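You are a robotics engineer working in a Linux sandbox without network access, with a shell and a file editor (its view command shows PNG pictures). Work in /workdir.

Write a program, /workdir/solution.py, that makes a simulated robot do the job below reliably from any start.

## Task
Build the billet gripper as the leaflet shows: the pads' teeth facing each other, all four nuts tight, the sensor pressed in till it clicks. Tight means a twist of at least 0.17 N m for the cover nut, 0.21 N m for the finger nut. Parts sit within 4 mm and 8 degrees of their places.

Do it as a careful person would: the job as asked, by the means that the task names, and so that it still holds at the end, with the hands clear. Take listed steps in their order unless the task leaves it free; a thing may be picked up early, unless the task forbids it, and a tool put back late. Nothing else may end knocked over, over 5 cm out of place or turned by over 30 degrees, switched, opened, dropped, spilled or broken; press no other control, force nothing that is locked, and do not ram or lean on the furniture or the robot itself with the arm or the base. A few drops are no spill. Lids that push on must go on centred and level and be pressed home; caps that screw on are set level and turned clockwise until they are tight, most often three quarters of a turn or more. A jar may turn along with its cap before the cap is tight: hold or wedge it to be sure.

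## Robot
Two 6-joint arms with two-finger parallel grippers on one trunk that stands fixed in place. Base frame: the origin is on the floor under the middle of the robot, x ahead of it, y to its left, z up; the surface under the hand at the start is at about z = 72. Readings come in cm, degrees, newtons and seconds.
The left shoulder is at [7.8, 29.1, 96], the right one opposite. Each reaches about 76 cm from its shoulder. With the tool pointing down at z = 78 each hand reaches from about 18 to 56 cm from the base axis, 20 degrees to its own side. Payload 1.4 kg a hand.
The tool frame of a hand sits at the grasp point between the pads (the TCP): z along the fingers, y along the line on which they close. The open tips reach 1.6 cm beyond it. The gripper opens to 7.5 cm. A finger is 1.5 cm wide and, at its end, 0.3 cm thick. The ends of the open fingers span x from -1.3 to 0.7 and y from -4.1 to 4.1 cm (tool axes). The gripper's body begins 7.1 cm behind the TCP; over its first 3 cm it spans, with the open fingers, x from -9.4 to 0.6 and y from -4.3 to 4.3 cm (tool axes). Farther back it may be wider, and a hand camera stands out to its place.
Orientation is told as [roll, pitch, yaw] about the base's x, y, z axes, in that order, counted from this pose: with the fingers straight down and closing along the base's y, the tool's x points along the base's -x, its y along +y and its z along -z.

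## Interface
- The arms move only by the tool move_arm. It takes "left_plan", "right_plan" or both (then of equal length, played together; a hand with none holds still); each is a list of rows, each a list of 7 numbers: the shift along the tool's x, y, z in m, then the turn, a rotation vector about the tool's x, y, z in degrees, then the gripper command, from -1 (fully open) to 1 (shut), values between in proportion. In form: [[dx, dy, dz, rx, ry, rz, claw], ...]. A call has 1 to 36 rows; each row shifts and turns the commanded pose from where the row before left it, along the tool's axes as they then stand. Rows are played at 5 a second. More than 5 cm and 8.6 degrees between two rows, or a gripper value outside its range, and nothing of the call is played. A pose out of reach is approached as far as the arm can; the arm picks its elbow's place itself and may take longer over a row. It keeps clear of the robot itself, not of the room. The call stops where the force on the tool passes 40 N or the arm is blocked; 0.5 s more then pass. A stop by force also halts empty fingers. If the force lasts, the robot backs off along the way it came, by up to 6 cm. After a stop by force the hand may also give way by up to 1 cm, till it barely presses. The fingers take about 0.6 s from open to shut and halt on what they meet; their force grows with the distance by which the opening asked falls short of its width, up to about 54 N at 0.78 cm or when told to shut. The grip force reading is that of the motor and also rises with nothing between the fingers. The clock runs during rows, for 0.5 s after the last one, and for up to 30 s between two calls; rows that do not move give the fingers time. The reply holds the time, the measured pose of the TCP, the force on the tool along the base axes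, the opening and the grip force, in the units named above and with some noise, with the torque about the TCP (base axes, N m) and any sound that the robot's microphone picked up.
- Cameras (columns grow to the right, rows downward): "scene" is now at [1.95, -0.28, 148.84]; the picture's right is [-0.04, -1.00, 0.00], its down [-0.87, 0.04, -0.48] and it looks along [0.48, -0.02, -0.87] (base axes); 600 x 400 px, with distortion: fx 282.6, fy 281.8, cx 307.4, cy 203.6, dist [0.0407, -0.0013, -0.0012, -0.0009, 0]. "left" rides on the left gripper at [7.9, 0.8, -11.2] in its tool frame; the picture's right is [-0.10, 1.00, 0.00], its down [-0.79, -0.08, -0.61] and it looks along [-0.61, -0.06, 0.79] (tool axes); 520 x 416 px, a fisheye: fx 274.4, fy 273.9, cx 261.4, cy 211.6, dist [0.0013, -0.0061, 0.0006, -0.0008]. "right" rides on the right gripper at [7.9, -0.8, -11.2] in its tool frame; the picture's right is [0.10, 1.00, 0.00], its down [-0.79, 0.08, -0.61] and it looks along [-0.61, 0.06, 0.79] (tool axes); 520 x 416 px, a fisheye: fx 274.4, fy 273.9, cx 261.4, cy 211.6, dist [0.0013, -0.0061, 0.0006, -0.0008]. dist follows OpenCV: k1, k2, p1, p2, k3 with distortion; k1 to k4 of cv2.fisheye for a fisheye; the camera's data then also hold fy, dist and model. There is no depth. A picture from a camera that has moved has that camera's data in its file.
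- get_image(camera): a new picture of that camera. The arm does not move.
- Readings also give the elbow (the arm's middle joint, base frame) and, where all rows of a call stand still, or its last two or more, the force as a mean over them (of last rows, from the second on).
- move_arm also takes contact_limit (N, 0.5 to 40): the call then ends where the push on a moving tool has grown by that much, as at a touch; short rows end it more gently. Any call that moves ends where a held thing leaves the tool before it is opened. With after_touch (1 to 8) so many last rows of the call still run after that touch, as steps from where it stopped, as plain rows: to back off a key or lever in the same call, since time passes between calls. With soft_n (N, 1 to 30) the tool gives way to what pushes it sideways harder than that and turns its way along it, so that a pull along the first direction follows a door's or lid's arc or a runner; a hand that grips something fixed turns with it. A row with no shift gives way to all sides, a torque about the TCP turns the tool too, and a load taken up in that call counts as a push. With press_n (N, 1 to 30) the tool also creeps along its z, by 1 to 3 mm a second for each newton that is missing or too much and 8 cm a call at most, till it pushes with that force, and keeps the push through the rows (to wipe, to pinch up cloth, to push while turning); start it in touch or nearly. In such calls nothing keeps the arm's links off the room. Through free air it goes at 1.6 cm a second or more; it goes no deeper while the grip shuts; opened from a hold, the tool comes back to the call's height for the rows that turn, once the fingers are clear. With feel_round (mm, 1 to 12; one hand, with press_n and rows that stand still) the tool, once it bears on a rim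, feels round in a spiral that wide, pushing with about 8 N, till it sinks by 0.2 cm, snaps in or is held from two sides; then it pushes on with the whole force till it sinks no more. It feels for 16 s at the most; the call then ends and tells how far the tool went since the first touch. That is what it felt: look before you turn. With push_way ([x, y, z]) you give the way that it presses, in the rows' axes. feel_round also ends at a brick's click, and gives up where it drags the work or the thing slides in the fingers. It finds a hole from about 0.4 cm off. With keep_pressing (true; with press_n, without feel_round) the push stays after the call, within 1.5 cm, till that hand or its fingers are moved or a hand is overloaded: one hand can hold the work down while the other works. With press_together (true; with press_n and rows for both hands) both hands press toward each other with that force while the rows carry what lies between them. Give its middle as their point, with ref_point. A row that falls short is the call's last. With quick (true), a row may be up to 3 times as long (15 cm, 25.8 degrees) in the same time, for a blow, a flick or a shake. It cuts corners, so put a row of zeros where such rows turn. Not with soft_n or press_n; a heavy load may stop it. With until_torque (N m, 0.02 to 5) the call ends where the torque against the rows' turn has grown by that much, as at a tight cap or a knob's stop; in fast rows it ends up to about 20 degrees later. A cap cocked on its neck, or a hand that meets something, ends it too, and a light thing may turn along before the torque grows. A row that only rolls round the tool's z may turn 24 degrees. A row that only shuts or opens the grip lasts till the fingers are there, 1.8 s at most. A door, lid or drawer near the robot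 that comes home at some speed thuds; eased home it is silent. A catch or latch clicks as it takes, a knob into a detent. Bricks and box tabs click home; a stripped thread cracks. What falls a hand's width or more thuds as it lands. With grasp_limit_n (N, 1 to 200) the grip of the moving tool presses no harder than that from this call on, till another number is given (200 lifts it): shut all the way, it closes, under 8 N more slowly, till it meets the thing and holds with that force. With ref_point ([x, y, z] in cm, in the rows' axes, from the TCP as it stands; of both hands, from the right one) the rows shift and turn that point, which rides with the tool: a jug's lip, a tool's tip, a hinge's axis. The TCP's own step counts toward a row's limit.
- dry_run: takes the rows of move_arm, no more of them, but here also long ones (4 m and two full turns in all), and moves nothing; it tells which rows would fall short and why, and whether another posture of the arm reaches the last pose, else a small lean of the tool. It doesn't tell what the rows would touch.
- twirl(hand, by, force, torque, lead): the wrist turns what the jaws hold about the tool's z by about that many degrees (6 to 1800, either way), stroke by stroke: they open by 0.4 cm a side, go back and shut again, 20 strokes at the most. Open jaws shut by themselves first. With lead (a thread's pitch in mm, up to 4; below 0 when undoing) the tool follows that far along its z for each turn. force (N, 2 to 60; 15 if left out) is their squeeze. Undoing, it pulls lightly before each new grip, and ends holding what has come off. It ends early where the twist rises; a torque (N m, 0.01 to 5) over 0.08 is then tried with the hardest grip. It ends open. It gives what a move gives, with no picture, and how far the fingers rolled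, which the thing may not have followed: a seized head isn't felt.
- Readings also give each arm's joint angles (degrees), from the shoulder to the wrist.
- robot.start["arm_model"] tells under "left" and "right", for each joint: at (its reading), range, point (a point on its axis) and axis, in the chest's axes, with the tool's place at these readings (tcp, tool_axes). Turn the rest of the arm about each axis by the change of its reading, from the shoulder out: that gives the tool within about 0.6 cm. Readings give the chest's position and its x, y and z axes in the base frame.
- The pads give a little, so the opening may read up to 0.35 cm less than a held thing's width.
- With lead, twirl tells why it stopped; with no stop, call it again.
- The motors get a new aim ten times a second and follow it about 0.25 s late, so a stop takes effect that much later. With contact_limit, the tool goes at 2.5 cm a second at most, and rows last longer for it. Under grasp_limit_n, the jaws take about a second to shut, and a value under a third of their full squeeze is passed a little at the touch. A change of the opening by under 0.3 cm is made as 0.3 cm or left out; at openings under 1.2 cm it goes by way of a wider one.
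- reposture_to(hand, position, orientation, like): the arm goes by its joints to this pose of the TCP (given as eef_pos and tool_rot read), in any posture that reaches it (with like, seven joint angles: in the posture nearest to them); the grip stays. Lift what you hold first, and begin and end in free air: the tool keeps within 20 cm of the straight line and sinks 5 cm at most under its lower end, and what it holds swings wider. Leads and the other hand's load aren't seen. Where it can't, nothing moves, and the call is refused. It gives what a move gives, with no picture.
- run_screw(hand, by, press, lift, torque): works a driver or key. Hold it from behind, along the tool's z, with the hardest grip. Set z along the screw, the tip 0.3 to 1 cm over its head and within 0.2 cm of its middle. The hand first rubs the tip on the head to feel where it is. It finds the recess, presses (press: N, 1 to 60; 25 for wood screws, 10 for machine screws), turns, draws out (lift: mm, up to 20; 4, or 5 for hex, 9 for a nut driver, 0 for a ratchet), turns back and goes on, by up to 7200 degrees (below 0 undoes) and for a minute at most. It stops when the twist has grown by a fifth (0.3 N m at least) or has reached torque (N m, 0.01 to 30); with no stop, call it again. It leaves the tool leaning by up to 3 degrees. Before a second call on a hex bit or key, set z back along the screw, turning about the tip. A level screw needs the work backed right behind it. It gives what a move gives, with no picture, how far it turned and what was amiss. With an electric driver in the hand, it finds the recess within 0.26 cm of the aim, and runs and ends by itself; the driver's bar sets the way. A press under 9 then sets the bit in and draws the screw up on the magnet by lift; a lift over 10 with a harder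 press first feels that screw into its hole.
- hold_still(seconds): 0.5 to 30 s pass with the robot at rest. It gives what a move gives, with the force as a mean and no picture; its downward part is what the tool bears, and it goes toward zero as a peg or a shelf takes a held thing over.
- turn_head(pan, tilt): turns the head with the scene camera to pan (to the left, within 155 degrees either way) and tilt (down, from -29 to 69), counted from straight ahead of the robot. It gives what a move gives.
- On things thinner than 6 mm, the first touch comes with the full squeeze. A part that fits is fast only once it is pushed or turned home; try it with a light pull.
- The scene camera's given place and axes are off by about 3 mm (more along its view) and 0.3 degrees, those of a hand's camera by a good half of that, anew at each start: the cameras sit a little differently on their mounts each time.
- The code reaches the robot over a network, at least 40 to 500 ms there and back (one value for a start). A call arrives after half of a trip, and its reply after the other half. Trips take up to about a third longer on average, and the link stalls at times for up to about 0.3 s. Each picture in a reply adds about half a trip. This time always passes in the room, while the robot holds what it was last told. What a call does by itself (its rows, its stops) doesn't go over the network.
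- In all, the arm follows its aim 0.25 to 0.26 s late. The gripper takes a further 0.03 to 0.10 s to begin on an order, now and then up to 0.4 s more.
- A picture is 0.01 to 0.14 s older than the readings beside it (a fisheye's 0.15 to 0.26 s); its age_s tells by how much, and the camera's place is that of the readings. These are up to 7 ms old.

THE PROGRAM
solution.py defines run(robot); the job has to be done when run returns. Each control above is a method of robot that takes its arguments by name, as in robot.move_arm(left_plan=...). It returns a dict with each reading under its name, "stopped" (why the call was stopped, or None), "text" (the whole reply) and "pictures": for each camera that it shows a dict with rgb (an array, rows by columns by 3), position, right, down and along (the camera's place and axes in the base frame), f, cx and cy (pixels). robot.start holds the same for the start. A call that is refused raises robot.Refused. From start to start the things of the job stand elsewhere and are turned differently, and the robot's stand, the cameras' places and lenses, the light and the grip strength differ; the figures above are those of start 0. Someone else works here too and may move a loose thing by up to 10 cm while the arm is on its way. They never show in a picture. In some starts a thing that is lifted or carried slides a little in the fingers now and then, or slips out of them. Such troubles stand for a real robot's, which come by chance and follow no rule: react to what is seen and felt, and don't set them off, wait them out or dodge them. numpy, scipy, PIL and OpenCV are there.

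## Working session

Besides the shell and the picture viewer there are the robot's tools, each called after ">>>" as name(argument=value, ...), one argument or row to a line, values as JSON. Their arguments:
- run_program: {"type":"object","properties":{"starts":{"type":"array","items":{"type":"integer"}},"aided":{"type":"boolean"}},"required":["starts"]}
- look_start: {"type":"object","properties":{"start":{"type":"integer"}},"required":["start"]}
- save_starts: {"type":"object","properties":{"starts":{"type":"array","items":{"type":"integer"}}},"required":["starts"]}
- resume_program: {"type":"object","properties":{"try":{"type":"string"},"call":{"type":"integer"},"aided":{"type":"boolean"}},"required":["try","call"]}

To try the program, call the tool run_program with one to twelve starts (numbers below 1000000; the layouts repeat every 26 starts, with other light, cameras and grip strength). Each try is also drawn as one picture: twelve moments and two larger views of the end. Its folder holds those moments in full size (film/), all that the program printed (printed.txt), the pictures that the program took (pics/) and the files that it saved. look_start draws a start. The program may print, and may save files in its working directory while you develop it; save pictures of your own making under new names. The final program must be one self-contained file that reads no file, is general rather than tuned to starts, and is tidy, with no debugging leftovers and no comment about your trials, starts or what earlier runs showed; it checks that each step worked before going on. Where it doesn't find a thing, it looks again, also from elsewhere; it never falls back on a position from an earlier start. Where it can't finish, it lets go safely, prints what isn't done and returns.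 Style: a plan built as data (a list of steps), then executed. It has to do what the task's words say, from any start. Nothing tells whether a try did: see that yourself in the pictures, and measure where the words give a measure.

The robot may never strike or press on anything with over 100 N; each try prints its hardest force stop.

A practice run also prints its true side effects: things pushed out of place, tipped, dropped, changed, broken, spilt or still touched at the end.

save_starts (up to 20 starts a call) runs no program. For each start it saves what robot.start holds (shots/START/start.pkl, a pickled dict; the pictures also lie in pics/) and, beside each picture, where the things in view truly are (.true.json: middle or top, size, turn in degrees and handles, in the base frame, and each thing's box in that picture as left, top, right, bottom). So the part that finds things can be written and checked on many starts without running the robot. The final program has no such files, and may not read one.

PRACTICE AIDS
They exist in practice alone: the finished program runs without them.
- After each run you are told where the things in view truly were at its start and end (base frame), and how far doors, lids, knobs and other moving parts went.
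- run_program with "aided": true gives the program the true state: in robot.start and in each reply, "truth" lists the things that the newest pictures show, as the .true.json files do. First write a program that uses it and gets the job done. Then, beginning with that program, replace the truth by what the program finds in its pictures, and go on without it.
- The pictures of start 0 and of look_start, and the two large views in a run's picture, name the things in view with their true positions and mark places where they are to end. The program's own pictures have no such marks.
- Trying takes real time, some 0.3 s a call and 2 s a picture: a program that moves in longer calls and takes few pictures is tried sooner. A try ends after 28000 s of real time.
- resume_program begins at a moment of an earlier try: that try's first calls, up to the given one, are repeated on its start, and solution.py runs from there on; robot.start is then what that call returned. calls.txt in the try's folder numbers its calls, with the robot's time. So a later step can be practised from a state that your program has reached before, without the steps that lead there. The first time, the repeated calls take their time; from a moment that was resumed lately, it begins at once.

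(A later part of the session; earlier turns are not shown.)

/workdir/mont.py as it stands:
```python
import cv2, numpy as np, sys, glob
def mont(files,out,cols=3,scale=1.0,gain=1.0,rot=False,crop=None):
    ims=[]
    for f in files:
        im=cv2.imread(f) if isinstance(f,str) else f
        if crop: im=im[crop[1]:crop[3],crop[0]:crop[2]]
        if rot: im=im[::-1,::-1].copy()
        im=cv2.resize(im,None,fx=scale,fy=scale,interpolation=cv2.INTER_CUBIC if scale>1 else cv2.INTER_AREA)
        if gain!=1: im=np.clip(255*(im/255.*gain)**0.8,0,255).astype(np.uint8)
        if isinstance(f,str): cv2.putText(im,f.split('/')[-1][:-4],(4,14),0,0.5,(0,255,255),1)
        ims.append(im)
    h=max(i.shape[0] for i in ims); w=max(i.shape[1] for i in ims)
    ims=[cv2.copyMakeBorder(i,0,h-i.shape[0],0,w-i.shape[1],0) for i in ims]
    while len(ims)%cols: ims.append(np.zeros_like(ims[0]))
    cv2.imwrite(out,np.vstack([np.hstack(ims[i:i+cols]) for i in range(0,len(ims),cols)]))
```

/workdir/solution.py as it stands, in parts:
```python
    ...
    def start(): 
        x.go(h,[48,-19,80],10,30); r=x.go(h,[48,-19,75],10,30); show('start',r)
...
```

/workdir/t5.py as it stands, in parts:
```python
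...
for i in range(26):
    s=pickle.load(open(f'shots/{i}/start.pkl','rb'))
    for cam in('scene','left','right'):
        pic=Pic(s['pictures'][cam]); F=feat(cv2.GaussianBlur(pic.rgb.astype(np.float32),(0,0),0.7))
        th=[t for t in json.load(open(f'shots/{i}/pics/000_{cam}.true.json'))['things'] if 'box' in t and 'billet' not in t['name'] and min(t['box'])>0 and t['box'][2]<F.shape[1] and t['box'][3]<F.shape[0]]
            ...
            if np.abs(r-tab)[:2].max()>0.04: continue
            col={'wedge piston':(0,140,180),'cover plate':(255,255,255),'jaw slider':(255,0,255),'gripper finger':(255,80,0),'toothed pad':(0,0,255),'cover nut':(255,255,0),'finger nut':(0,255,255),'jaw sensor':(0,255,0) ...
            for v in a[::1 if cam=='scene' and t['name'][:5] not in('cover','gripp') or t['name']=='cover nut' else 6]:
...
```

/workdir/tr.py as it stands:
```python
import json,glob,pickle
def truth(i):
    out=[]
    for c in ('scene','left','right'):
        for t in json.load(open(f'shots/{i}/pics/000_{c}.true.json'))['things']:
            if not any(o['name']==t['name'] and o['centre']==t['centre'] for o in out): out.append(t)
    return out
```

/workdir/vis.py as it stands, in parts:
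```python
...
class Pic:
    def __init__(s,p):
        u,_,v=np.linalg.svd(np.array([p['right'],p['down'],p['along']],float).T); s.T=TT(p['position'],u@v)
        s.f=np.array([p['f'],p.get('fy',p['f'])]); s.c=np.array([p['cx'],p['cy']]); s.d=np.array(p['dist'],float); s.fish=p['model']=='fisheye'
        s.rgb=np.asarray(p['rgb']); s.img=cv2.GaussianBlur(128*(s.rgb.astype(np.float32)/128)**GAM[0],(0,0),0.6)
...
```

```bash
mkdir -p /workdir/src; cd /workdir; cat > src/1_geo.py <<'E'
"""Builds the billet gripper as the leaflet shows.

The head camera finds the housing and the loose parts, the hand cameras measure them closely, and a
Kalman filter learns the errors of the arms from those pictures. Lengths are in cm, joint angles in
degrees, poses are 4x4 matrices in the base frame.
"""
from collections import namedtuple

import cv2
import numpy as np
from scipy.spatial import ConvexHull
from scipy.spatial.transform import Rotation

TABLE = 72.0
UP = np.array([0.0, 0.0, 1.0])
RAD = np.pi / 180


class Trouble(Exception):
    """A step did not work out."""


# ---------------------------------------------------------------- rigid motions

def pose(place=(0, 0, 0), axes=np.eye(3)):
    T = np.eye(4)
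    T[:3, :3], T[:3, 3] = axes, place
    return T


def shift(x=0.0, y=0.0, z=0.0):
    return pose((x, y, z))


def twist(v):
    """The pose that shifts by v[:3] and turns by the rotation vector v[3:]."""
    return pose(v[:3], cv2.Rodrigues(np.array(v[3:], float))[0])


def untwist(T):
    return np.r_[T[:3, 3], Rotation.from_matrix(T[:3, :3]).as_rotvec()]


def turn(axis, degrees):
    c, s = np.cos(degrees * RAD), np.sin(degrees * RAD)
    i, j = {'x': (1, 2), 'y': (2, 0), 'z': (0, 1)}[axis]
    T = np.eye(4)
    T[i, i], T[i, j], T[j, i], T[j, j] = c, -s, s, c
    return T


def inverse(T):
    return pose(-T[:3, :3].T @ T[:3, 3], T[:3, :3].T)


def apply(T, points):
    return np.asarray(points, float) @ T[:3, :3].T + T[:3, 3]


def adjoint(T):
    A = np.zeros((6, 6))
    A[:3, :3] = A[3:, 3:] = T[:3, :3]
    A[:3, 3:] = np.cross(T[:3, 3], T[:3, :3].T).T
    return A


def gap(A, B):
    """Distance and angle in degrees between two poses."""
    v = untwist(inverse(A) @ B)
    return np.linalg.norm(v[:3]), np.linalg.norm(v[3:]) / RAD


def spread(*sigmas):
    """Covariance of a pose from three lengths and three angles in degrees."""
    return np.diag((np.array(sigmas, float) * [1, 1, 1, RAD, RAD, RAD]) ** 2)


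def ramp(x, low, high):
    return np.clip((x - low) / (high - low), 0, 1)


# ---------------------------------------------------------------- kinematics

SIDES = {'left': 1.0, 'right': -1.0}
DOWN = turn('y', 180)
LOWEST = np.array([-148.0, -88, 17, -88, 2, -118])
HIGHEST = np.array([173.0, 118, 175, 88, 178, 118])
UPPER, FORE, CROOK, WRIST = 26.4, np.hypot(24.5, 6.0), np.arctan2(6.0, 24.5), 7.404
TOOL = np.array([4.4, 0.0, 16.635])
STIFFNESS = np.array([80.0, 80, 80, 10, 10, 10]) * RAD
FRICTION = np.array([0.3, 0.75, 0.5, 0.45, 0.35, 0.42])


def shoulder(side):
    return np.array([6.01, 30 * side, 96.01])


def chain(side, q):
    """The tool's pose, and a point on and the direction of each joint's axis."""
    base = pose(shoulder(side)) @ turn('z', -side * q[0])
    upper = base @ shift(2) @ turn('y', q[1])
    fore = upper @ shift(z=UPPER) @ turn('y', q[2])
    link = fore @ shift(-6, 0, 24.5) @ turn('y', q[3] - 180)
    wrist = link @ shift(z=-WRIST) @ turn('x', side * (q[4] - 90))
    tool = wrist @ turn('z', side * q[5]) @ DOWN @ pose(TOOL)
    points = np.array([T[:3, 3] for T in (base, upper, fore, link, wrist, wrist)])
    pitch = base[:3, 1]
    return tool, points, np.array([-side * UP, pitch, pitch, pitch, side * link[:3, 0], side * wrist[:3, 2]])


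def forward(side, q):
    return chain(side, q)[0]


def jacobian(side, q, point):
    """Shift of a point that rides with the tool, and the tool's turn, for one degree of each joint."""
    _, points, axes = chain(side, q)
    return np.vstack([np.cross(axes, point - points).T, axes.T]) * RAD


def joints(side, T):
    """Joint angles for one or many tool poses; NaN where the arm is too short."""
    R = T[..., :3, :3]
    x, y, z = np.moveaxis(T[..., :3, 3] - R @ TOOL - shoulder(side), -1, 0)
    pan = np.arctan2(y, x)
    c, s = np.cos(pan)[..., None], np.sin(pan)[..., None]
    out, across = c * R[..., 0, :] + s * R[..., 1, :], c * R[..., 1, :] - s * R[..., 0, :]
    pitch = np.arctan2(-out[..., 2], -R[..., 2, 2])
    r, z = np.hypot(x, y) - 2 + WRIST * np.sin(pitch), z + WRIST * np.cos(pitch)
    k = (r * r + z * z - UPPER ** 2 - FORE ** 2) / (2 * UPPER * FORE)
    bend = np.arccos(np.where(np.abs(k) <= 1, k, np.nan))
    lift = np.arctan2(r, z) - np.arctan2(FORE * np.sin(bend), UPPER + FORE * np.cos(bend))
    lean, roll = np.arcsin(np.clip(across[..., 2], -1, 1)), np.arctan2(-across[..., 0], across[..., 1])
    return np.stack([-side * pan, lift, bend + CROOK, pitch + np.pi - lift - bend - CROOK,
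                     np.pi / 2 + side * lean, side * roll], -1) / RAD


def room(q):
    """Degrees left to the nearest joint limit; negative when out of reach."""
    return np.nan_to_num(np.minimum(q - LOWEST, HIGHEST - q).min(-1), nan=-90.0)


def gravity_load(side, q):
    """Rough torque of the arm's own weight on each joint, in N m."""
    tool, points, axes = chain(side, q)
    masses = ((1, (points[1] + points[2]) / 2, 1.3), (2, (points[2] + points[3]) / 2, 1.0),
              (3, (points[3] + points[4]) / 2, 0.45), (4, points[4], 0.4), (5, points[4] + 7 * tool[:3, 2], 0.75))
    load = np.zeros(6)
    for last, centre, mass in masses:
        load[:last + 1] += (axes * np.cross(centre - points, -UP)).sum(1)[:last + 1] * mass * 0.0981
    return load


def aim(place, heading, tilt):
    """Tool pose whose fingers lean from straight down towards the heading."""
    return pose(place) @ turn('z', heading) @ turn('y', -tilt) @ DOWN

E
cat > src/2_shapes.py <<'E'

# ---------------------------------------------------------------- shapes

Solid = namedtuple('Solid', 'corners planes colour marks')


def circle(x, y, r, z, n=12):
    a = np.arange(n) * 2 * np.pi / n
    return np.c_[x + r * np.cos(a), y + r * np.sin(a), np.full(n, z)]


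def square(x0, x1, y0, y1, z):
    return np.array([(x0, y0, z), (x1, y0, z), (x1, y1, z), (x0, y1, z)], float)


class Shape:
    """A thing as coloured convex solids, with sample points on the edges that a camera can see."""

    def __init__(self, step=0.15):
        self.step, self.solids, self.cones = step, [], []
        self.points, self.tangents, self.faces = np.zeros((0, 3)), np.zeros((0, 3)), np.zeros((0, 6))

    def add_edge(self, points, tangents, faces=np.zeros(6)):
        self.points = np.vstack([self.points, points])
        self.tangents = np.vstack([self.tangents, np.broadcast_to(tangents, points.shape)])
        self.faces = np.vstack([self.faces, np.tile(faces, (len(points), 1))])

    def line(self, a, b, faces=np.zeros(6)):
        """With the normals of its two faces, the line counts only where it is on the outline."""
        length = np.linalg.norm(b - a)
        n = max(1, round(length / self.step))
        self.add_edge(a + np.outer(np.arange(1, n + 1) / (n + 1), b - a), (b - a) / length, faces)

    def loop(self, corners, outline=0):
        for i, side in enumerate([(-1, 0), (0, -1), (1, 0), (0, 1)]):
            self.line(corners[i], corners[i - 1], [*side, 0, 0, 0, outline])

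    def ring(self, x, y, r, z):
        n = max(12, round(2 * np.pi * r / self.step))
        self.add_edge(circle(x, y, r, z, n), np.cross(UP, circle(0, 0, 1, 0, n)))

    def solid(self, colour, *corners):
        corners = np.vstack(corners)
        self.solids.append(Solid(corners, np.unique(ConvexHull(corners).equations.round(5), axis=0), colour, []))

    def box(self, colour, x0, x1, y0, y1, z0, z1):
        foot, top = square(x0, x1, y0, y1, z0), square(x0, x1, y0, y1, z1)
        self.solid(colour, foot, top)
        self.loop(foot)
        self.loop(top)
        for a, b in zip(foot, top):
            self.line(a, b)

    def rod(self, colour, r, z0, z1, x=0.0, y=0.0, taper=0.0, rims='top foot'):
        self.solid(colour, circle(x, y, r, z0), circle(x, y, r - taper, z1))
        n = max(1, round((z1 - z0) / self.step))
        self.cones.append((x, y, r, taper / (z1 - z0), z0, (np.arange(n) + 0.5) / n * (z1 - z0)))
        if 'top' in rims:
            self.ring(x, y, r - taper, z1)
        if 'foot' in rims:
            self.ring(x, y, r, z0)

    def hole(self, x, y, r, z):
        self.ring(x, y, r, z)
        self.solids[-1].marks.append((circle(x, y, r, z), None))

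    def window(self, corners, colour=None):
        self.loop(corners)
        self.solids[-1].marks.append((corners, colour))

    def corners(self):
        return np.vstack([solid.corners for solid in self.solids])

    def edges(self, eye):
        """Points and directions of the fixed edges and of the round parts' outlines."""
        points, tangents = [self.points], [self.tangents]
        for x, y, r, slope, z0, z in self.cones:
            towards = np.arctan2(eye[1] - y, eye[0] - x)
            half = np.arccos(np.clip((r - slope * (eye[2] - z0)) / np.hypot(eye[0] - x, eye[1] - y), -1, 1))
            for a in (towards - half, towards + half):
                c, s = np.cos(a), np.sin(a)
                points.append(np.c_[x + (r - slope * z) * c, y + (r - slope * z) * s, z0 + z])
                tangents.append(np.tile(np.array([-slope * c, -slope * s, 1]) / np.hypot(1, slope), (len(z), 1)))
        return np.vstack(points), np.vstack(tangents)

    def hides(self, points, eye, grow=-0.015):
        """Which points the solids cover, seen from the eye."""
        hidden = np.zeros(len(points), bool)
        for solid in self.solids:
            normals = solid.planes[:, :3].T
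            rate = (eye - points) @ normals
            t = (grow - solid.planes[:, 3] - points @ normals) / np.where(np.abs(rate) < 1e-9, 1e-9, rate)
            hidden |= np.where(rate < 0, t, 0).max(1) < np.where(rate >= 0, t, 1).min(1)
        return hidden


def housing_shape():
    """x points to the back, y to the left; the label and the sensor's bracket are at the front."""
    s = Shape(0.3)
    foot, top = square(-5.5, 5.5, -12, 12, 0), square(-5.5, 5.5, -12, 12, 0.58)
    s.solid('teal', foot, top)
    s.loop(foot, -1)
    s.loop(top, 1)
    s.solid('metal', circle(0, 0, 4.1, 0.58), circle(0, 0, 4.1, 1.92))
    s.box('metal', -2.81, 2.81, -10, 10, 1.92, 6.46)
    s.window(square(-1.3, 1.3, -6.55, 6.55, 6.46), 'dark')
    s.loop(np.array([(-2.83, 2.99, 2.72), (-2.83, 9.05, 2.72), (-2.83, 9.05, 4.45), (-2.83, 2.99, 4.45)]))
    s.box('metal', -5.19, -2.81, -9.41, -7.02, 3.92, 5.84)
    s.hole(-4.09, -8.22, 0.63, 5.84)
    for y in (8.62, -8.62):
        s.rod('metal', 0.25, 6.46, 8.55, y=y, rims='top')
    return s


def block_shape():
    s = Shape(0.2)
    s.box('white', -1.8, 1.8, -2.2, 2.2, 0, 2.15)
    s.hole(0, 0, 0.66, 2.15)
    return s


def piston_shape():
    s = Shape()
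    s.rod('yellow', 1.24, 0, 1.5)
    s.rod('yellow', 1.24, 1.5, 3.5, taper=0.64, rims='')
    s.rod('yellow', 0.6, 3.5, 6.8, rims='top')
    return s


def slider_shape():
    s = Shape()
    s.box('grey', -2.45, 2.45, -1.25, 1.25, 0, 1.85)
    s.box('grey', -1.37, 1.37, -1.05, 1.05, 1.85, 3.05)
    s.box('grey', -0.77, 0.77, -0.77, 0.77, 3.05, 4.35)
    s.rod('grey', 0.36, 4.35, 5.6, rims='top')
    return s


def cover_shape():
    s = Shape(0.25)
    s.box('grey', -10, 10, -2.8, 2.8, 0, 1)
    s.hole(0, 0, 0.69, 1)
    for side in (1, -1):
        s.hole(side * 8.61, 0, 0.36, 1)
        s.window(square(side * 3.95 - 1.66, side * 3.95 + 1.66, -1.19, 1.19, 1))
    return s


def finger_shape():
    s = Shape(0.2)
    s.box('blue', -1.39, 1.39, 2.41, 5.55, 0, 1.5)
    s.window(square(-0.86, 0.86, 3.1, 4.82, 1.5))
    s.box('blue', -1.08, 1.08, -1.72, 2.41, 0, 1.45)
    s.box('blue', -1.08, 1.08, -5.55, -1.72, 0, 0.55)
    for y in (-2.74, -4.65):
        s.rod('grey', 0.23, 0.55, 1.7, y=y, rims='top')
    return s


def pad_shape():
    """The teeth face along x."""
    s = Shape()
    s.box('orange', -1.5, 1.18, -1.7, 1.7, 0, 1.6)
    for y in (0.955, -0.955):
        s.hole(-0.41, y, 0.28, 1.6)
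    s.solid('dark', square(1.18, 1.5, -1.7, 1.7, 0), square(1.18, 1.5, -1.7, 1.7, 1.55))
    return s


def nut_shape(colour, r, height, bore):
    s = Shape()
    s.rod(colour, r, 0.38, height)
    s.hole(0, 0, bore, height)
    s.solid(colour, circle(0, 0, 0.6 * r, 0), circle(0, 0, 0.6 * r, 0.38))
    return s


def sensor_shape():
    """z runs from the end that goes into the bracket to the metal tip."""
    s = Shape(0.12)
    s.rod('green', 0.6, 0, 1.76)
    s.rod('grey', 0.85, 1.76, 2.14)
    s.rod('green', 0.71, 2.14, 4.36)
    s.rod('grey', 0.47, 4.36, 5.1)
    return s


FINGER_OUTLINE = np.array([(0.7, -6.3, 2.45), (0.7, -5.5, 2.45), (0.7, -3, 1.3), (0.7, -1, 0.7), (0.7, 1.1, 0.35),
                           (0.45, 1.6, 0.3), (-0.5, 1.6, 0.3), (-1.3, 0.9, 0.35), (-3.4, -1, 0.7),
                           (-5.6, -3, 1.3), (-8.4, -5.5, 2.45), (-9, -6.3, 2.45)])


def gripper_shape(opening):
    s = Shape()
    for side in (1, -1):
        for outline in (FINGER_OUTLINE[2:-2], FINGER_OUTLINE[[0, 1, 2, -3, -2, -1]]):
            s.solid('dark', [(x, side * (opening / 2 + k * thick), z) for x, z, thick in outline for k in (0, 1)])
    s.solid('dark', square(-9.4, 0.7, -5.2, 5.2, -20), square(-9.4, 0.7, -5.2, 5.2, -6.3))
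    return s


def resting(shape, attitude):
    """The pose, over the origin, in which a shape with this attitude lies on z = 0."""
    corners = apply(attitude, shape.corners())
    return pose(np.r_[-(corners.min(0) + corners.max(0))[:2] / 2, -corners[:, 2].min()]) @ attitude


Grip = namedtuple('Grip', 'point across width cost')
ROUND = tuple(range(0, 360, 15))


class Kind:
    """A sort of thing: how it looks, the turns that leave it the same, how it can lie and be held."""

    def __init__(self, name, shape, count=1, spins=(0,), attitudes=(np.eye(4),), grips=()):
        self.name, self.shape, self.count, self.spins, self.grips = name, shape, count, spins, grips
        self.colour = shape.solids[0].colour
        self.rests = [resting(shape, attitude) for attitude in attitudes]
        corners = shape.corners()
        self.middle = (corners.min(0) + corners.max(0)) / 2
        self.size = np.ptp(corners, axis=0)

    def period(self, rest):
        """The turn about the vertical after which the thing looks the same again; 0 if it always does."""
        if abs(rest[2, 2]) < 0.99:
            return 360
        return 0 if self.spins == ROUND else 360 // len(self.spins)


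HOUSING = Kind('housing', housing_shape())
BLOCK = Kind('block', block_shape(), spins=(0, 180))
PISTON = Kind('piston', piston_shape(), 1, ROUND, grips=[Grip((0, 0, 5.4), 0, 1.2, 0)])
SLIDER = Kind('slider', slider_shape(), 2, (0, 180),
              grips=[Grip((0, 0, 3.05), 0, 2.1, 0), Grip((0, 0, 3.05), 90, 2.74, 0)])
COVER = Kind('cover', cover_shape(), 1, (0, 180),
             grips=[Grip((x, 0, 0.9), 0, 5.6, abs(x) / 2) for x in (0, -2, 2, -4, 4)])
COVER_NUT = Kind('cover nut', nut_shape('dark', 1.2, 1.4, 0.33), 2, ROUND, grips=[Grip((0, 0, 1.05), 0, 2.4, 0)])
FINGER = Kind('finger', finger_shape(), 2, grips=[Grip((0, 1.0, 0.95), 90, 2.16, 0), Grip((0, 3.96, 0.95), 90, 2.78, 0.3)])
FINGER_NUT = Kind('finger nut', nut_shape('yellow', 1.6, 1.5, 0.42), 2, ROUND, grips=[Grip((0, 0, 1.05), 0, 3.2, 0)])
PAD = Kind('pad', pad_shape(), 2, grips=[Grip((0, 0, 1.0), 90, 3.0, 0), Grip((-0.2, 0, 1.0), 0, 3.4, 0.3)])
SENSOR = Kind('sensor', sensor_shape(), 1, ROUND, attitudes=[turn('y', 94)], grips=[Grip((0, 0, 3.3), 0, 1.42, 0)])
PARTS = (PISTON, SLIDER, COVER, COVER_NUT, FINGER, FINGER_NUT, PAD, SENSOR)

E
cat > src/3_pictures.py <<'E'

# ---------------------------------------------------------------- pictures

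class Picture:
    """One camera picture. Poses that its methods take are in the camera's frame."""

    def __init__(self, data):
        u, _, v = np.linalg.svd(np.array([data['right'], data['down'], data['along']], float).T)
        self.told = pose(data['position'], u @ v)
        self.focal = np.array([data['f'], data.get('fy', data['f'])])
        self.centre = np.array([data['cx'], data['cy']])
        self.dist, self.fisheye = np.array(data['dist'], float), data['model'] == 'fisheye'
        self.rgb = np.asarray(data['rgb'])[..., :3].astype(np.float32)
        self.light = cv2.GaussianBlur(128 * (self.rgb / 128) ** 1.8, (0, 0), 0.6)
        self.screens = []

    def project(self, points):
        k = self.dist
        if self.fisheye:
            r = np.hypot(points[..., 0], points[..., 1])
            t = np.arctan2(r, points[..., 2])
            bent = t * np.polyval([*k[3::-1], 1], t * t)
            return self.centre + self.focal * points[..., :2] * (bent / np.maximum(r, 1e-9))[..., None]
        x, y = np.moveaxis(points[..., :2] / np.maximum(points[..., 2:], 1e-3), -1, 0)
        r = np.minimum(x * x + y * y, 9)
        radial = np.polyval([k[4], k[1], k[0], 1], r)
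        return self.centre + self.focal * np.stack([x * radial + 2 * k[2] * x * y + k[3] * (r + 2 * x * x),
                                                    y * radial + 2 * k[3] * x * y + k[2] * (r + 2 * y * y)], -1)

    def shows(self, points, without=None):
        """Which points lie in the picture, with nothing known in front of them."""
        pixels = self.project(points)
        seen = ((pixels > 3) & (pixels < np.array(self.rgb.shape[1::-1]) - 4)).all(1) & (points[:, 2] > 1)
        if self.fisheye:
            seen &= np.linalg.norm(pixels - self.centre, axis=1) < 272
        for owner, shape, T, grow in self.screens:
            if owner is None or owner is not without:
                back = inverse(T)
                seen[seen] = ~shape.hides(apply(back, points[seen]), back[:3, 3], grow)
        return seen

    @staticmethod
    def read(image, pixels):
        pixels = pixels.astype(np.float32)
        return cv2.remap(image, pixels[..., 0], pixels[..., 1], cv2.INTER_LINEAR, borderMode=cv2.BORDER_REPLICATE)

    def outline(self, shape, T, owner=None):
        """The visible edge points of a shape, their pixels, their normals and their weights."""
        eye = inverse(T)[:3, 3]
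        points, tangents = shape.edges(eye)
        seen = ~shape.hides(points, eye)
        view = eye - shape.points
        seen[:len(view)] &= (view * shape.faces[:, :3]).sum(1) * (view * shape.faces[:, 3:]).sum(1) <= 0
        seen[seen] = self.shows(apply(T, points[seen]), owner)
        points, tangents = points[seen], tangents[seen]
        pixels = self.project(apply(T, points))
        along = (self.project(apply(T, points + 0.01 * tangents)) - pixels) * 100
        length = np.maximum(np.linalg.norm(along, axis=1), 1e-9)
        return points, pixels, np.c_[-along[:, 1], along[:, 0]] / length[:, None], np.minimum(length * shape.step / 3, 1)

    def crossings(self, pixels, normals, reach):
        """Offsets and strengths of the picture's edges along each normal."""
        steps = np.arange(-reach - 0.5, reach + 0.75, 0.5)
        spots = pixels[:, None] + steps[None, :, None] * normals[:, None]
        side = np.c_[normals[:, 1], -normals[:, 0]][:, None]
        left, middle, right = (self.read(self.light, spots + k * side) for k in (-1, 0, 1))
        profile = (left + middle + right) / 3
        level = cv2.blur(profile.mean(2), (13, 1))[:, 1:-1] + 30

        def contrast(change):
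            grey = change.mean(2, keepdims=True)
            return np.sqrt(grey[..., 0] ** 2 + 2 * ((change - grey) ** 2).sum(2)) / level

        g = np.maximum(contrast(profile[:, 2:] - profile[:, :-2]) - 0.35 * contrast((right - left)[:, 1:-1]), 0)
        a, b, c = g[:, :-2], g[:, 1:-1], g[:, 2:]
        offsets = steps[2:-2] + 0.25 * np.clip((a - c) / np.minimum(a - 2 * b + c, -1e-9), -1, 1)
        return offsets, np.where((b >= a) & (b > c) & (b > 0.012), b * b / (b * b + 0.04 ** 2), 0)

    def motion(self, T, points, pixels):
        """How the pixels move for each small twist of the shape."""
        return np.stack([self.project(apply(T @ twist(e * 1e-4), points)) - pixels for e in np.eye(6)], -1) * 1e4

    def fit(self, shape, expected, doubt, start=None, owner=None, widths=(2.5, 1.5, 1, 0.7, 0.7)):
        """Draws the shape's edges onto the picture's; gives the pose, what the picture tells and how well it fits."""
        T, prior = expected if start is None else start, np.linalg.inv(doubt)
        for width in widths:
            points, pixels, normals, weights = self.outline(shape, T, owner)
            if weights.sum() < 3:
                return Fit(T, np.zeros((6, 6)), 0.0, 0.0)
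            offsets, strengths = self.crossings(pixels, normals, np.ceil(2.5 * width + 1))
            J = np.einsum('nij,ni->nj', self.motion(T, points, pixels), normals)
            away, step = untwist(inverse(expected) @ T), np.zeros(6)
            for _ in range(4):
                pull = strengths * np.exp(-0.5 * ((offsets - (J @ step)[:, None]) / width) ** 2)
                total = pull.sum(1)
                target = (pull * offsets).sum(1) / np.maximum(total, 1e-9)
                support = weights * total / (total + 0.25)
                told = J.T @ (J * support[:, None]) / width ** 2
                step = np.linalg.solve(told + prior, J.T @ (support * target) / width ** 2 - prior @ away)
            T = T @ twist(step)
        return Fit(T, told, support.sum() / weights.sum(), weights.sum())

    def slide(self, shape, T, reach, owner=None):
        """Swings the shape about the camera to where its edges match best, within so many pixels."""
        points, pixels, normals, weights = self.outline(shape, T, owner)
        if weights.sum() < 3:
            return T
        grey = self.light.mean(2, keepdims=True)
        layers = np.concatenate([grey, 1.41 * (self.light - grey)], 2)
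        gx, gy = (cv2.Sobel(layers, cv2.CV_32F, *order) / (8 * (grey + 30)) for order in ((1, 0), (0, 1)))
        xx, xy, yy = (gx * gx).sum(2), (gx * gy).sum(2), (gy * gy).sum(2)
        grain = cv2.GaussianBlur(np.stack([xx - yy, 2 * xy], -1) / (xx + yy + 0.035 ** 2)[..., None], (0, 0), 1.5)
        grain = np.pad(grain, ((reach, reach), (reach, reach), (0, 0)))
        cells = np.round(pixels[:, ::-1]).astype(int)
        low, high = cells.min(0), cells.max(0) + 1
        stencil = np.zeros((*(high - low), 2), np.float32)
        nx, ny = normals.T
        np.add.at(stencil, tuple((cells - low).T), np.c_[nx * nx - ny * ny, 2 * nx * ny] * weights[:, None])
        match = cv2.matchTemplate(grain[low[0]:high[0] + 2 * reach, low[1]:high[1] + 2 * reach], stencil, cv2.TM_CCORR)
        centre = apply(T, points.mean(0))[None]
        swing = np.linalg.pinv(self.motion(np.eye(4), centre, self.project(centre))[0, :, 3:])
        return twist(np.r_[0, 0, 0, swing @ (np.array(cv2.minMaxLoc(match)[3]) - reach)]) @ T


Fit = namedtuple('Fit', 'pose told quality amount')
Find = namedtuple('Find', 'score kind pose')

CELL = 0.25
CORNER, EXTENT = np.array([-15.0, -95.0]), np.array([480, 760])


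def cells(points, size=CELL):
    return (np.asarray(points)[..., :2] - CORNER) / size


def places(low=(0, 0), high=EXTENT):
    """The points of the table's plane that a range of cells stands for."""
    i, j = np.meshgrid(np.arange(low[0], high[0]), np.arange(low[1], high[1]), indexing='ij')
    return np.stack([CORNER[0] + i * CELL, CORNER[1] + j * CELL, np.full(i.shape, TABLE)], -1)


def fill(image, spots, value):
    cv2.fillConvexPoly(image, cv2.convexHull(np.round(spots[:, ::-1] * 16).astype(np.int32)), value, shift=4)


def disc(radius):
    return cv2.getStructuringElement(cv2.MORPH_ELLIPSE, (2 * radius + 1, 2 * radius + 1))


class TopView:
    """A picture laid flat on the table's plane and sorted into colours, judged against the table's own."""

    def __init__(self, picture, camera, bare=None, centre=None, radius=None):
        self.picture, self.camera = picture, camera
        self.low, high = np.zeros(2, int), EXTENT
        if centre is not None:
            self.low, high = (np.clip(cells(centre) + k * radius / CELL, 0, EXTENT).astype(int) for k in (-1, 1))
        self.window = np.s_[self.low[0]:high[0], self.low[1]:high[1]]
        self.places = places(self.low, high)
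        points = apply(inverse(camera), self.places)
        coarse = points[::2, ::2]
        seen = picture.shows(coarse.reshape(-1, 3)).reshape(coarse.shape[:2]).repeat(2, 0).repeat(2, 1)
        self.seen = seen[:points.shape[0], :points.shape[1]].astype(np.float32)
        logs = np.log(picture.read(cv2.GaussianBlur(picture.rgb, (0, 0), 0.7), picture.project(points)) + 4)
        tone = np.stack([logs[..., 0] - logs[..., 1], logs[..., 1] - logs[..., 2], logs.mean(2)], -1)
        self.colours = self.sort(tone - self.table_tone(tone, None if bare is None else bare[self.window]))

    def table_tone(self, tone, bare):
        """The bare table's colour at each place: known from before, or the commonest warm one in the middle."""
        seen = self.seen > 0
        if bare is not None and (seen & bare).sum() > 200:
            usual = np.median(tone[seen & bare], axis=0)
        else:
            rays = self.places - self.camera[:3, 3]
            middle = rays @ self.camera[:3, 2] > 0.9 * np.linalg.norm(rays, axis=2)
            warm = tone[seen & middle & (tone[..., 0] > -0.08) & (tone[..., 1] > 0.08) & (tone[..., 2] > 3.9)]
            warm = warm[::1 + len(warm) // 600] if len(warm) else tone[0]
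            usual = warm[np.argmax((np.abs(warm[:, None] - warm) < [0.03, 0.03, 0.15]).all(2).sum(1))]
        local = usual
        for _ in range(2):
            plain = (seen & (np.abs(tone - local) < [0.06, 0.06, 0.25]).all(2)).astype(np.float32)[..., None]
            sums = cv2.blur(cv2.blur(np.concatenate([tone * plain, plain], 2), (61, 61)), (61, 61))
            local = (sums[..., :3] + 0.02 * usual) / (sums[..., 3:] + 0.02)
        return local

    def sort(self, tone):
        red, warm, light = np.moveaxis(tone, -1, 0)
        neutral = ramp(warm, -0.07, -0.13) * ramp(warm, -0.42, -0.3) * ramp(red, -0.26, -0.18)
        dull = ramp(warm, 0.3, 0.15) * ramp(warm, -0.5, -0.35) * ramp(red, -0.35, -0.2)
        colours = dict(
            table=ramp(np.abs(red), 0.12, 0.06) * ramp(np.abs(warm), 0.13, 0.07) * ramp(light, 0.35, 0.2)
            * ramp(light, -0.9, -0.6),
            yellow=ramp(warm, 0.15, 0.35) * ramp(0.5 * warm - red, -0.04, 0.04) * ramp(red, -0.15, -0.05),
            orange=ramp(red, 0.1, 0.25) * ramp(red - 0.4 * warm, 0, 0.08),
            green=ramp(red, -0.2, -0.4) * ramp(warm, -0.1, 0.02),
            blue=ramp(warm, -0.3, -0.45),
            grey=neutral * ramp(light, -0.9, -0.65),
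            metal=neutral,
            dark=dull * ramp(light, -0.4, -0.7),
            white=ramp(light, 0.15, 0.3) * dull,
            teal=ramp(red, -0.14, -0.2) * ramp(warm, -0.06, -0.12) * ramp(warm, -0.38, -0.3) * ramp(light, -0.3, -0.5))
        return {name: (layer * self.seen).astype(np.float32) for name, layer in colours.items()}

    def shadow(self, points):
        """The cells in which the camera sees these points."""
        eye = self.camera[:3, 3]
        return cells(eye + (points - eye) * ((eye[2] - TABLE) / np.maximum(eye[2] - points[:, 2:], 2))) - self.low

    def cut(self, layer, low, high):
        inner, outer = np.clip(low, 0, layer.shape), np.clip(high, 0, layer.shape)
        piece = np.zeros(high - low, np.float32)
        if (outer > inner).all():
            (a, b), (c, d) = inner - low, outer - low
            piece[a:c, b:d] = layer[inner[0]:outer[0], inner[1]:outer[1]]
        return piece

    def match(self, kind, T, reach):
        """Shifts a thing over the table to where the colours fit it best."""
        eye = self.camera[:3, 3]
        whole = self.shadow(apply(T, kind.shape.corners()))
        low, high = np.floor(whole.min(0)).astype(int) - 5, np.ceil(whole.max(0)).astype(int) + 6
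        if (high - low).max() > 200:
            return Find(-1.0, kind, T)
        names = [None] + list(self.colours)
        paint = np.zeros(high - low, np.uint8)
        for solid in sorted(kind.shape.solids, key=lambda s: -np.linalg.norm(apply(T, s.corners.mean(0)) - eye)):
            for corners, colour in [(solid.corners, solid.colour)] + (solid.marks if T[2, 2] > 0.5 else []):
                fill(paint, self.shadow(apply(T, corners)) - low, 1 + names.index(colour))
        body = (paint > 0).astype(np.uint8)
        rim = cv2.dilate(body, disc(4)) > cv2.dilate(body, disc(1))
        paint[cv2.erode(body, disc(1)) == 0] = 0

        def total(layer, mask):
            return cv2.matchTemplate(self.cut(layer, low - reach, high + reach), mask.astype(np.float32), cv2.TM_CCORR)

        inside = paint > 1
        hits = sum(total(self.colours[names[k - 1]], paint == k) for k in np.unique(paint[inside]))
        around = 0.6 * total(self.colours[kind.colour], rim) + 0.4 * total(self.seen - self.colours['table'], rim)
        score = hits / (0.6 * total(self.seen, inside) + 0.4 * max(inside.sum(), 1)) \
            - (around + 0.3) / (total(self.seen, rim) + 1)
        near = score >= score.max() - 0.015
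        near &= np.hypot(*(np.indices(score.shape).T - np.unravel_index(score.argmax(), score.shape)).T) < 3
        move = (np.argwhere(near).mean(0) - reach) * CELL * (1 - kind.size[2] / 2 / (eye[2] - TABLE))
        return Find(float(score.max()), kind, shift(*move) @ T)

    def seeds(self, kind, allowed, count):
        """Places on the table at which a patch of the thing's colour stands out."""
        width = np.sort(kind.size[:2])[0] / CELL / 3
        layer = self.colours[kind.colour]
        if kind is HOUSING:
            layer = cv2.GaussianBlur(layer, (0, 0), width)
        blob = cv2.GaussianBlur(layer, (0, 0), width) - cv2.GaussianBlur(layer, (0, 0), 3 * width)
        peaks = (blob >= cv2.dilate(blob, disc(int(2 + kind.size[:2].max())))) & (blob > (0.02 if kind is HOUSING else 0.12))
        spots = np.argwhere(peaks & allowed)
        eye = self.camera[:3, 3]
        nearer = 1 - min(kind.size[2], kind.rests[0][2, 3] + kind.size[2]) * 0.4 / (eye[2] - TABLE)
        return [np.r_[(eye + (self.places[i, j] - eye) * nearer)[:2], TABLE]
                for i, j in spots[np.argsort(-blob[tuple(spots.T)])[:count]]]

    def locate(self, kind, seed, rest):
        """The best pose near a seed, by colour first and by edges then."""
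        period, span = kind.period(rest), np.ptp(apply(rest, kind.shape.corners()), axis=0)[:2].max()
        headings = range(0, period, 10 if span > 8 else 15) if period else [0]
        if kind is HOUSING:
            headings = np.arctan2(seed[1], seed[0]) / RAD + np.arange(-80, 81, 10)
        finds = [self.match(kind, pose(seed) @ turn('z', a) @ rest, int(5 + span * 1.5)) for a in headings]
        scores = np.array([find.score for find in finds])
        peaks = np.flatnonzero((scores >= np.roll(scores, 1)) & (scores >= np.roll(scores, -1))
                               & (scores > max(0.15, scores.max() - 0.2)))
        results = []
        for k in peaks[np.argsort(-scores[peaks])][:4]:
            T = finds[k].pose
            centre = pose(apply(T, kind.middle))
            rough = max((self.match(kind, centre @ turn('z', a) @ inverse(centre) @ T, 3)
                         for a in ((0, -3, 3, -6, 6) if period else (0,))), key=lambda find: find.score)
            level = adjoint(pose(axes=rough.pose[:3, :3].T))
            loose = 0.15 if self.picture.fisheye else 0.02
            fit = self.picture.fit(kind.shape, inverse(self.camera) @ rough.pose,
                                   level @ spread(0.4, 0.4, loose, 5 * loose, 5 * loose, 8) @ level.T,
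                                   widths=(4, 2.5, 1.5, 1, 0.7) if self.picture.fisheye else (1, 0.7))
            results.append(Find((rough.score + fit.quality) / 2, kind, self.camera @ fit.pose))
        return results

    def find(self, kinds, allowed=None):
        """The things in view, best first, no two in one place."""
        allowed = self.seen > 0 if allowed is None else allowed[self.window]
        finds = [find for kind in kinds for seed in self.seeds(kind, allowed, 4 + 3 * kind.count)
                 for rest in kind.rests for find in self.locate(kind, seed, rest)]
        kept, taken = [], np.zeros(self.seen.shape, np.uint8)
        for find in sorted(finds, key=lambda find: -find.score):
            mask = np.zeros_like(taken)
            for solid in find.kind.shape.solids:
                fill(mask, self.shadow(apply(find.pose, solid.corners)), 1)
            mask &= self.colours[find.kind.colour] > 0.5
            if find.score > 0.3 and (mask & taken).sum() < 0.35 * mask.sum():
                kept.append(find)
                taken |= mask
        return kept

E
cat > build.sh <<'E'
cat /workdir/src/[0-9]*.py > /workdir/main.py
E
sh build.sh; cat > t6.py <<'E'
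import pickle,sys,json,time
from main import *
from tr import truth
from mont import mont
NM={'wedge piston':'piston','cover plate':'cover','jaw slider':'slider','gripper finger':'finger','toothed pad':'pad','cover nut':'cover nut','finger nut':'finger nut','jaw sensor':'sensor'}
H={}
for i in map(int,sys.argv[1:]):
    s=pickle.load(open(f'shots/{i}/start.pkl','rb')); p=Picture(s['pictures']['scene']); t0=time.time()
    v=TopView(p,p.told); hs=v.find([HOUSING]); 
    print(i,'housing',[(round(f.score,2),f.pose[:2,3].round(1).tolist(),round(np.arctan2(f.pose[1,0],f.pose[0,0])/RAD)) for f in hs[:2]])
    if not hs: continue
    H[i]=hs[0].pose
    L=apply(inverse(hs[0].pose),places()); ok=(np.abs(L[...,1])<52)&(np.abs(L[...,0])<36)
    p.screens.append((None,HOUSING.shape,inverse(p.told)@hs[0].pose,0.3)); v=TopView(p,p.told)
    F=v.find(PARTS+(BLOCK,),ok); tr=[t for t in truth(i) if t['name'] in NM]; out=[];bad=[]
    for f in F:
        c=apply(f.pose,f.kind.middle); m=[t for t in tr if np.hypot(*(c[:2]-t['centre'][:2]))<2 and NM[t['name']]==f.kind.name]
        if m:
            tr.remove(m[0]); per=f.kind.period(f.kind.rests[0]); ax=f.pose[:2,2] if f.kind is SENSOR else f.pose[:2,0]
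            e=(np.arctan2(ax[1],ax[0])/RAD+90*(f.kind is SENSOR)-m[0]['yaw']+per/2)%per-per/2 if per else 0
            out.append('%s %.2f%s'%(f.kind.name[:1]+f.kind.name[-2:],f.score,' YAW%d'%e if abs(e)>12 else ''))
        elif f.kind is not BLOCK or f.score<.6: bad.append('%s %.2f(%d,%d)'%(f.kind.name,f.score,*c[:2]))
    print('  ',', '.join(out)); print('   FALSE',bad,'MISS',[(NM[t['name']],t['centre'][:2]) for t in tr if 'box' in t],'%.1fs'%(time.time()-t0))
pickle.dump(H,open('H.pkl','wb'))
E
python t6.py 0 2 3 5 6 8 10 12
```

```text
0 housing [(np.float64(0.8), [51.3, -0.8], 0)]
   fut 0.85, fut 0.83, pad 0.82 YAW178, pad 0.81 YAW-179, cut 0.78, cut 0.74, ser 0.73, fer 0.72, fer 0.65, sor 0.62, ser 0.61 YAW-27
   FALSE ['cover nut 0.58(44,18)', 'slider 0.52(47,18)', 'block 0.50(73,-20)', 'cover nut 0.47(62,17)', 'cover 0.47(34,-47)', 'cover 0.46(26,-54)', 'cover nut 0.45(35,35)', 'block 0.44(74,18)', 'block 0.41(82,-22)', 'cover nut 0.41(73,26)', 'cover 0.40(52,-47)', 'cover nut 0.39(53,18)', 'block 0.39(73,-5)', 'block 0.36(73,6)', 'pad 0.35(78,4)', 'cover nut 0.34(74,-1)', 'slider 0.34(74,15)', 'cover nut 0.33(86,38)', 'cover 0.31(74,32)'] MISS [('cover', [57.0, 30.2])] 3.9s
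2 housing [(np.float64(0.82), [50.8, 9.1], 0), (np.float64(0.32), [93.5, 20.8], -7)]
   fut 0.87, pad 0.86, fut 0.86, pad 0.85, cut 0.83, pon 0.83, cut 0.79, fer 0.78, ser 0.74, sor 0.70, cer 0.68, ser 0.68 YAW18
   FALSE ['cover nut 0.53(51,29)', 'cover nut 0.50(70,29)', 'cover 0.47(81,-15)', 'cover 0.46(33,-37)', 'cover nut 0.45(22,47)', 'cover 0.43(73,-7)', 'cover nut 0.42(45,47)', 'cover 0.41(26,-44)', 'cover nut 0.41(45,44)', 'cover 0.41(71,8)', 'finger 0.39(53,35)', 'pad 0.37(74,9)', 'cover nut 0.37(73,10)', 'cover nut 0.35(37,-24)'] MISS [('finger', [56.8, 37.0])] 4.1s
3 housing [(np.float64(0.82), [55.8, 3.9], 0), (np.float64(0.32), [79.9, 21.4], -18)]
   fut 0.87, pad 0.86, cut 0.86, fut 0.86, pon 0.84, pad 0.83 YAW-178, cut 0.81, fer 0.77, fer 0.73, cer 0.68, sor 0.67, ser 0.63, ser 0.55
   FALSE ['cover nut 0.57(50,41)', 'cover nut 0.56(52,30)', 'cover 0.48(86,-8)', 'cover nut 0.46(71,30)', 'slider 0.45(78,30)', 'cover 0.44(79,22)', 'cover 0.44(38,-42)', 'cover nut 0.41(80,9)', 'pad 0.39(83,17)', 'cover nut 0.38(82,17)', 'cover 0.37(31,-50)', 'pad 0.37(82,12)', 'block 0.35(84,6)', 'block 0.35(78,5)', 'cover nut 0.34(81,2)', 'slider 0.30(82,45)'] MISS [] 4.5s
5 housing [(np.float64(0.82), [56.0, 14.5], 0)]
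   fut 0.86, pad 0.85, fut 0.85, pad 0.84 YAW179, pon 0.82, cut 0.79, cut 0.75, fer 0.75, ser 0.72, fer 0.72, ser 0.70, sor 0.67, cer 0.53
   FALSE ['slider 0.59(56,31)', 'cover nut 0.58(50,50)', 'cover nut 0.54(53,38)', 'block 0.53(72,0)', 'cover 0.50(80,0)', 'cover 0.47(74,7)', 'cover 0.43(38,-32)', 'cover nut 0.42(74,41)', 'block 0.40(77,38)', 'cover nut 0.40(48,57)', 'block 0.39(76,29)', 'cover nut 0.39(26,54)', 'pad 0.38(79,21)', 'cover nut 0.38(76,18)', 'block 0.38(80,14)', 'cover nut 0.36(80,26)'] MISS [] 3.8s
6 housing [(np.float64(0.83), [50.7, 8.9], 0), (np.float64(0.37), [75.2, 25.0], -18)]
   fut 0.86, pad 0.85, pad 0.84 YAW176, fut 0.83, pon 0.82, cer 0.81, cut 0.77, fer 0.73, cut 0.72, fer 0.72, ser 0.70, ser 0.70, sor 0.61
   FALSE ['cover nut 0.58(50,49)', 'block 0.53(72,-5)', 'cover 0.52(80,-4)', 'cover nut 0.50(51,38)', 'slider 0.49(74,34)', 'cover 0.48(73,2)', 'cover nut 0.47(79,52)', 'cover nut 0.47(22,46)', 'slider 0.45(58,39)', 'cover 0.39(78,56)', 'slider 0.39(23,-37)', 'cover nut 0.38(77,21)', 'block 0.38(73,21)', 'cover nut 0.36(15,-42)', 'cover nut 0.35(74,13)', 'cover nut 0.32(48,57)', 'block 0.32(82,0)'] MISS [] 4.4s
8 housing [(np.float64(0.83), [56.0, 14.4], -1)]
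   fut 0.86, pad 0.85, fut 0.85, pad 0.84 YAW-177, pon 0.83, cut 0.78, cut 0.77, fer 0.74, sor 0.69, ser 0.64, ser 0.61 YAW18
   FALSE ['cover nut 0.57(45,50)', 'cover nut 0.51(46,38)', 'cover nut 0.50(75,53)', 'block 0.47(79,0)', 'block 0.46(89,0)', 'cover 0.45(79,7)', 'slider 0.45(52,39)', 'cover 0.44(38,-32)', 'cover nut 0.44(62,-20)', 'cover 0.42(77,30)', 'cover 0.42(31,-39)', 'cover nut 0.40(39,57)', 'pad 0.37(82,25)', 'slider 0.37(91,57)', 'pad 0.37(81,21)', 'cover 0.37(73,56)', 'cover nut 0.36(79,17)', 'block 0.34(90,5)'] MISS [('cover', [60.7, 52.6]), ('finger', [50.7, 50.2])] 4.0s
10 housing [(np.float64(0.79), [46.0, -39.5], -45)]
   fut 0.84, pad 0.81, cut 0.77, pon 0.75, cut 0.74, fer 0.71, ser 0.65, sor 0.59, ser 0.53 YAW17, cer 0.52
   FALSE ['cover nut 0.52(65,-13)', 'block 0.50(47,-67)', 'slider 0.47(45,-13)', 'cover 0.45(53,-72)', 'block 0.45(76,-41)', 'cover 0.43(54,-62)', 'cover nut 0.40(59,-12)', 'cover nut 0.39(21,-65)', 'cover 0.39(51,-12)', 'cover nut 0.38(67,-6)', 'block 0.36(7,-45)', 'cover nut 0.36(8,-72)', 'block 0.36(67,-49)', 'cover nut 0.35(63,-56)', 'cover nut 0.35(4,-42)', 'cover nut 0.35(70,-52)', 'slider 0.33(41,3)', 'slider 0.33(46,-2)', 'pad 0.32(53,10)', 'slider 0.32(32,-5)', 'cover 0.30(16,-28)'] MISS [('finger nut', [6.9, -62.4])] 3.7s
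12 housing [(np.float64(0.83), [50.4, 9.3], 0)]
   fut 0.84, fut 0.83, pad 0.81, pad 0.80, ser 0.79, pon 0.79, cut 0.77, cut 0.76, fer 0.75, fer 0.72, sor 0.67, cer 0.58
   FALSE ['cover nut 0.56(46,50)', 'cover nut 0.55(48,39)', 'cover 0.53(78,-5)', 'slider 0.48(73,33)', 'cover 0.45(71,2)', 'cover nut 0.41(21,51)', 'cover nut 0.40(73,11)', 'cover 0.40(73,25)', 'cover 0.39(80,33)', 'pad 0.39(75,15)', 'block 0.38(77,8)', 'slider 0.37(53,40)', 'pad 0.35(76,19)', 'slider 0.35(24,-37)', 'cover nut 0.34(75,20)', 'block 0.31(81,-2)'] MISS [('slider', [40.6, -33.2])] 4.1s
```

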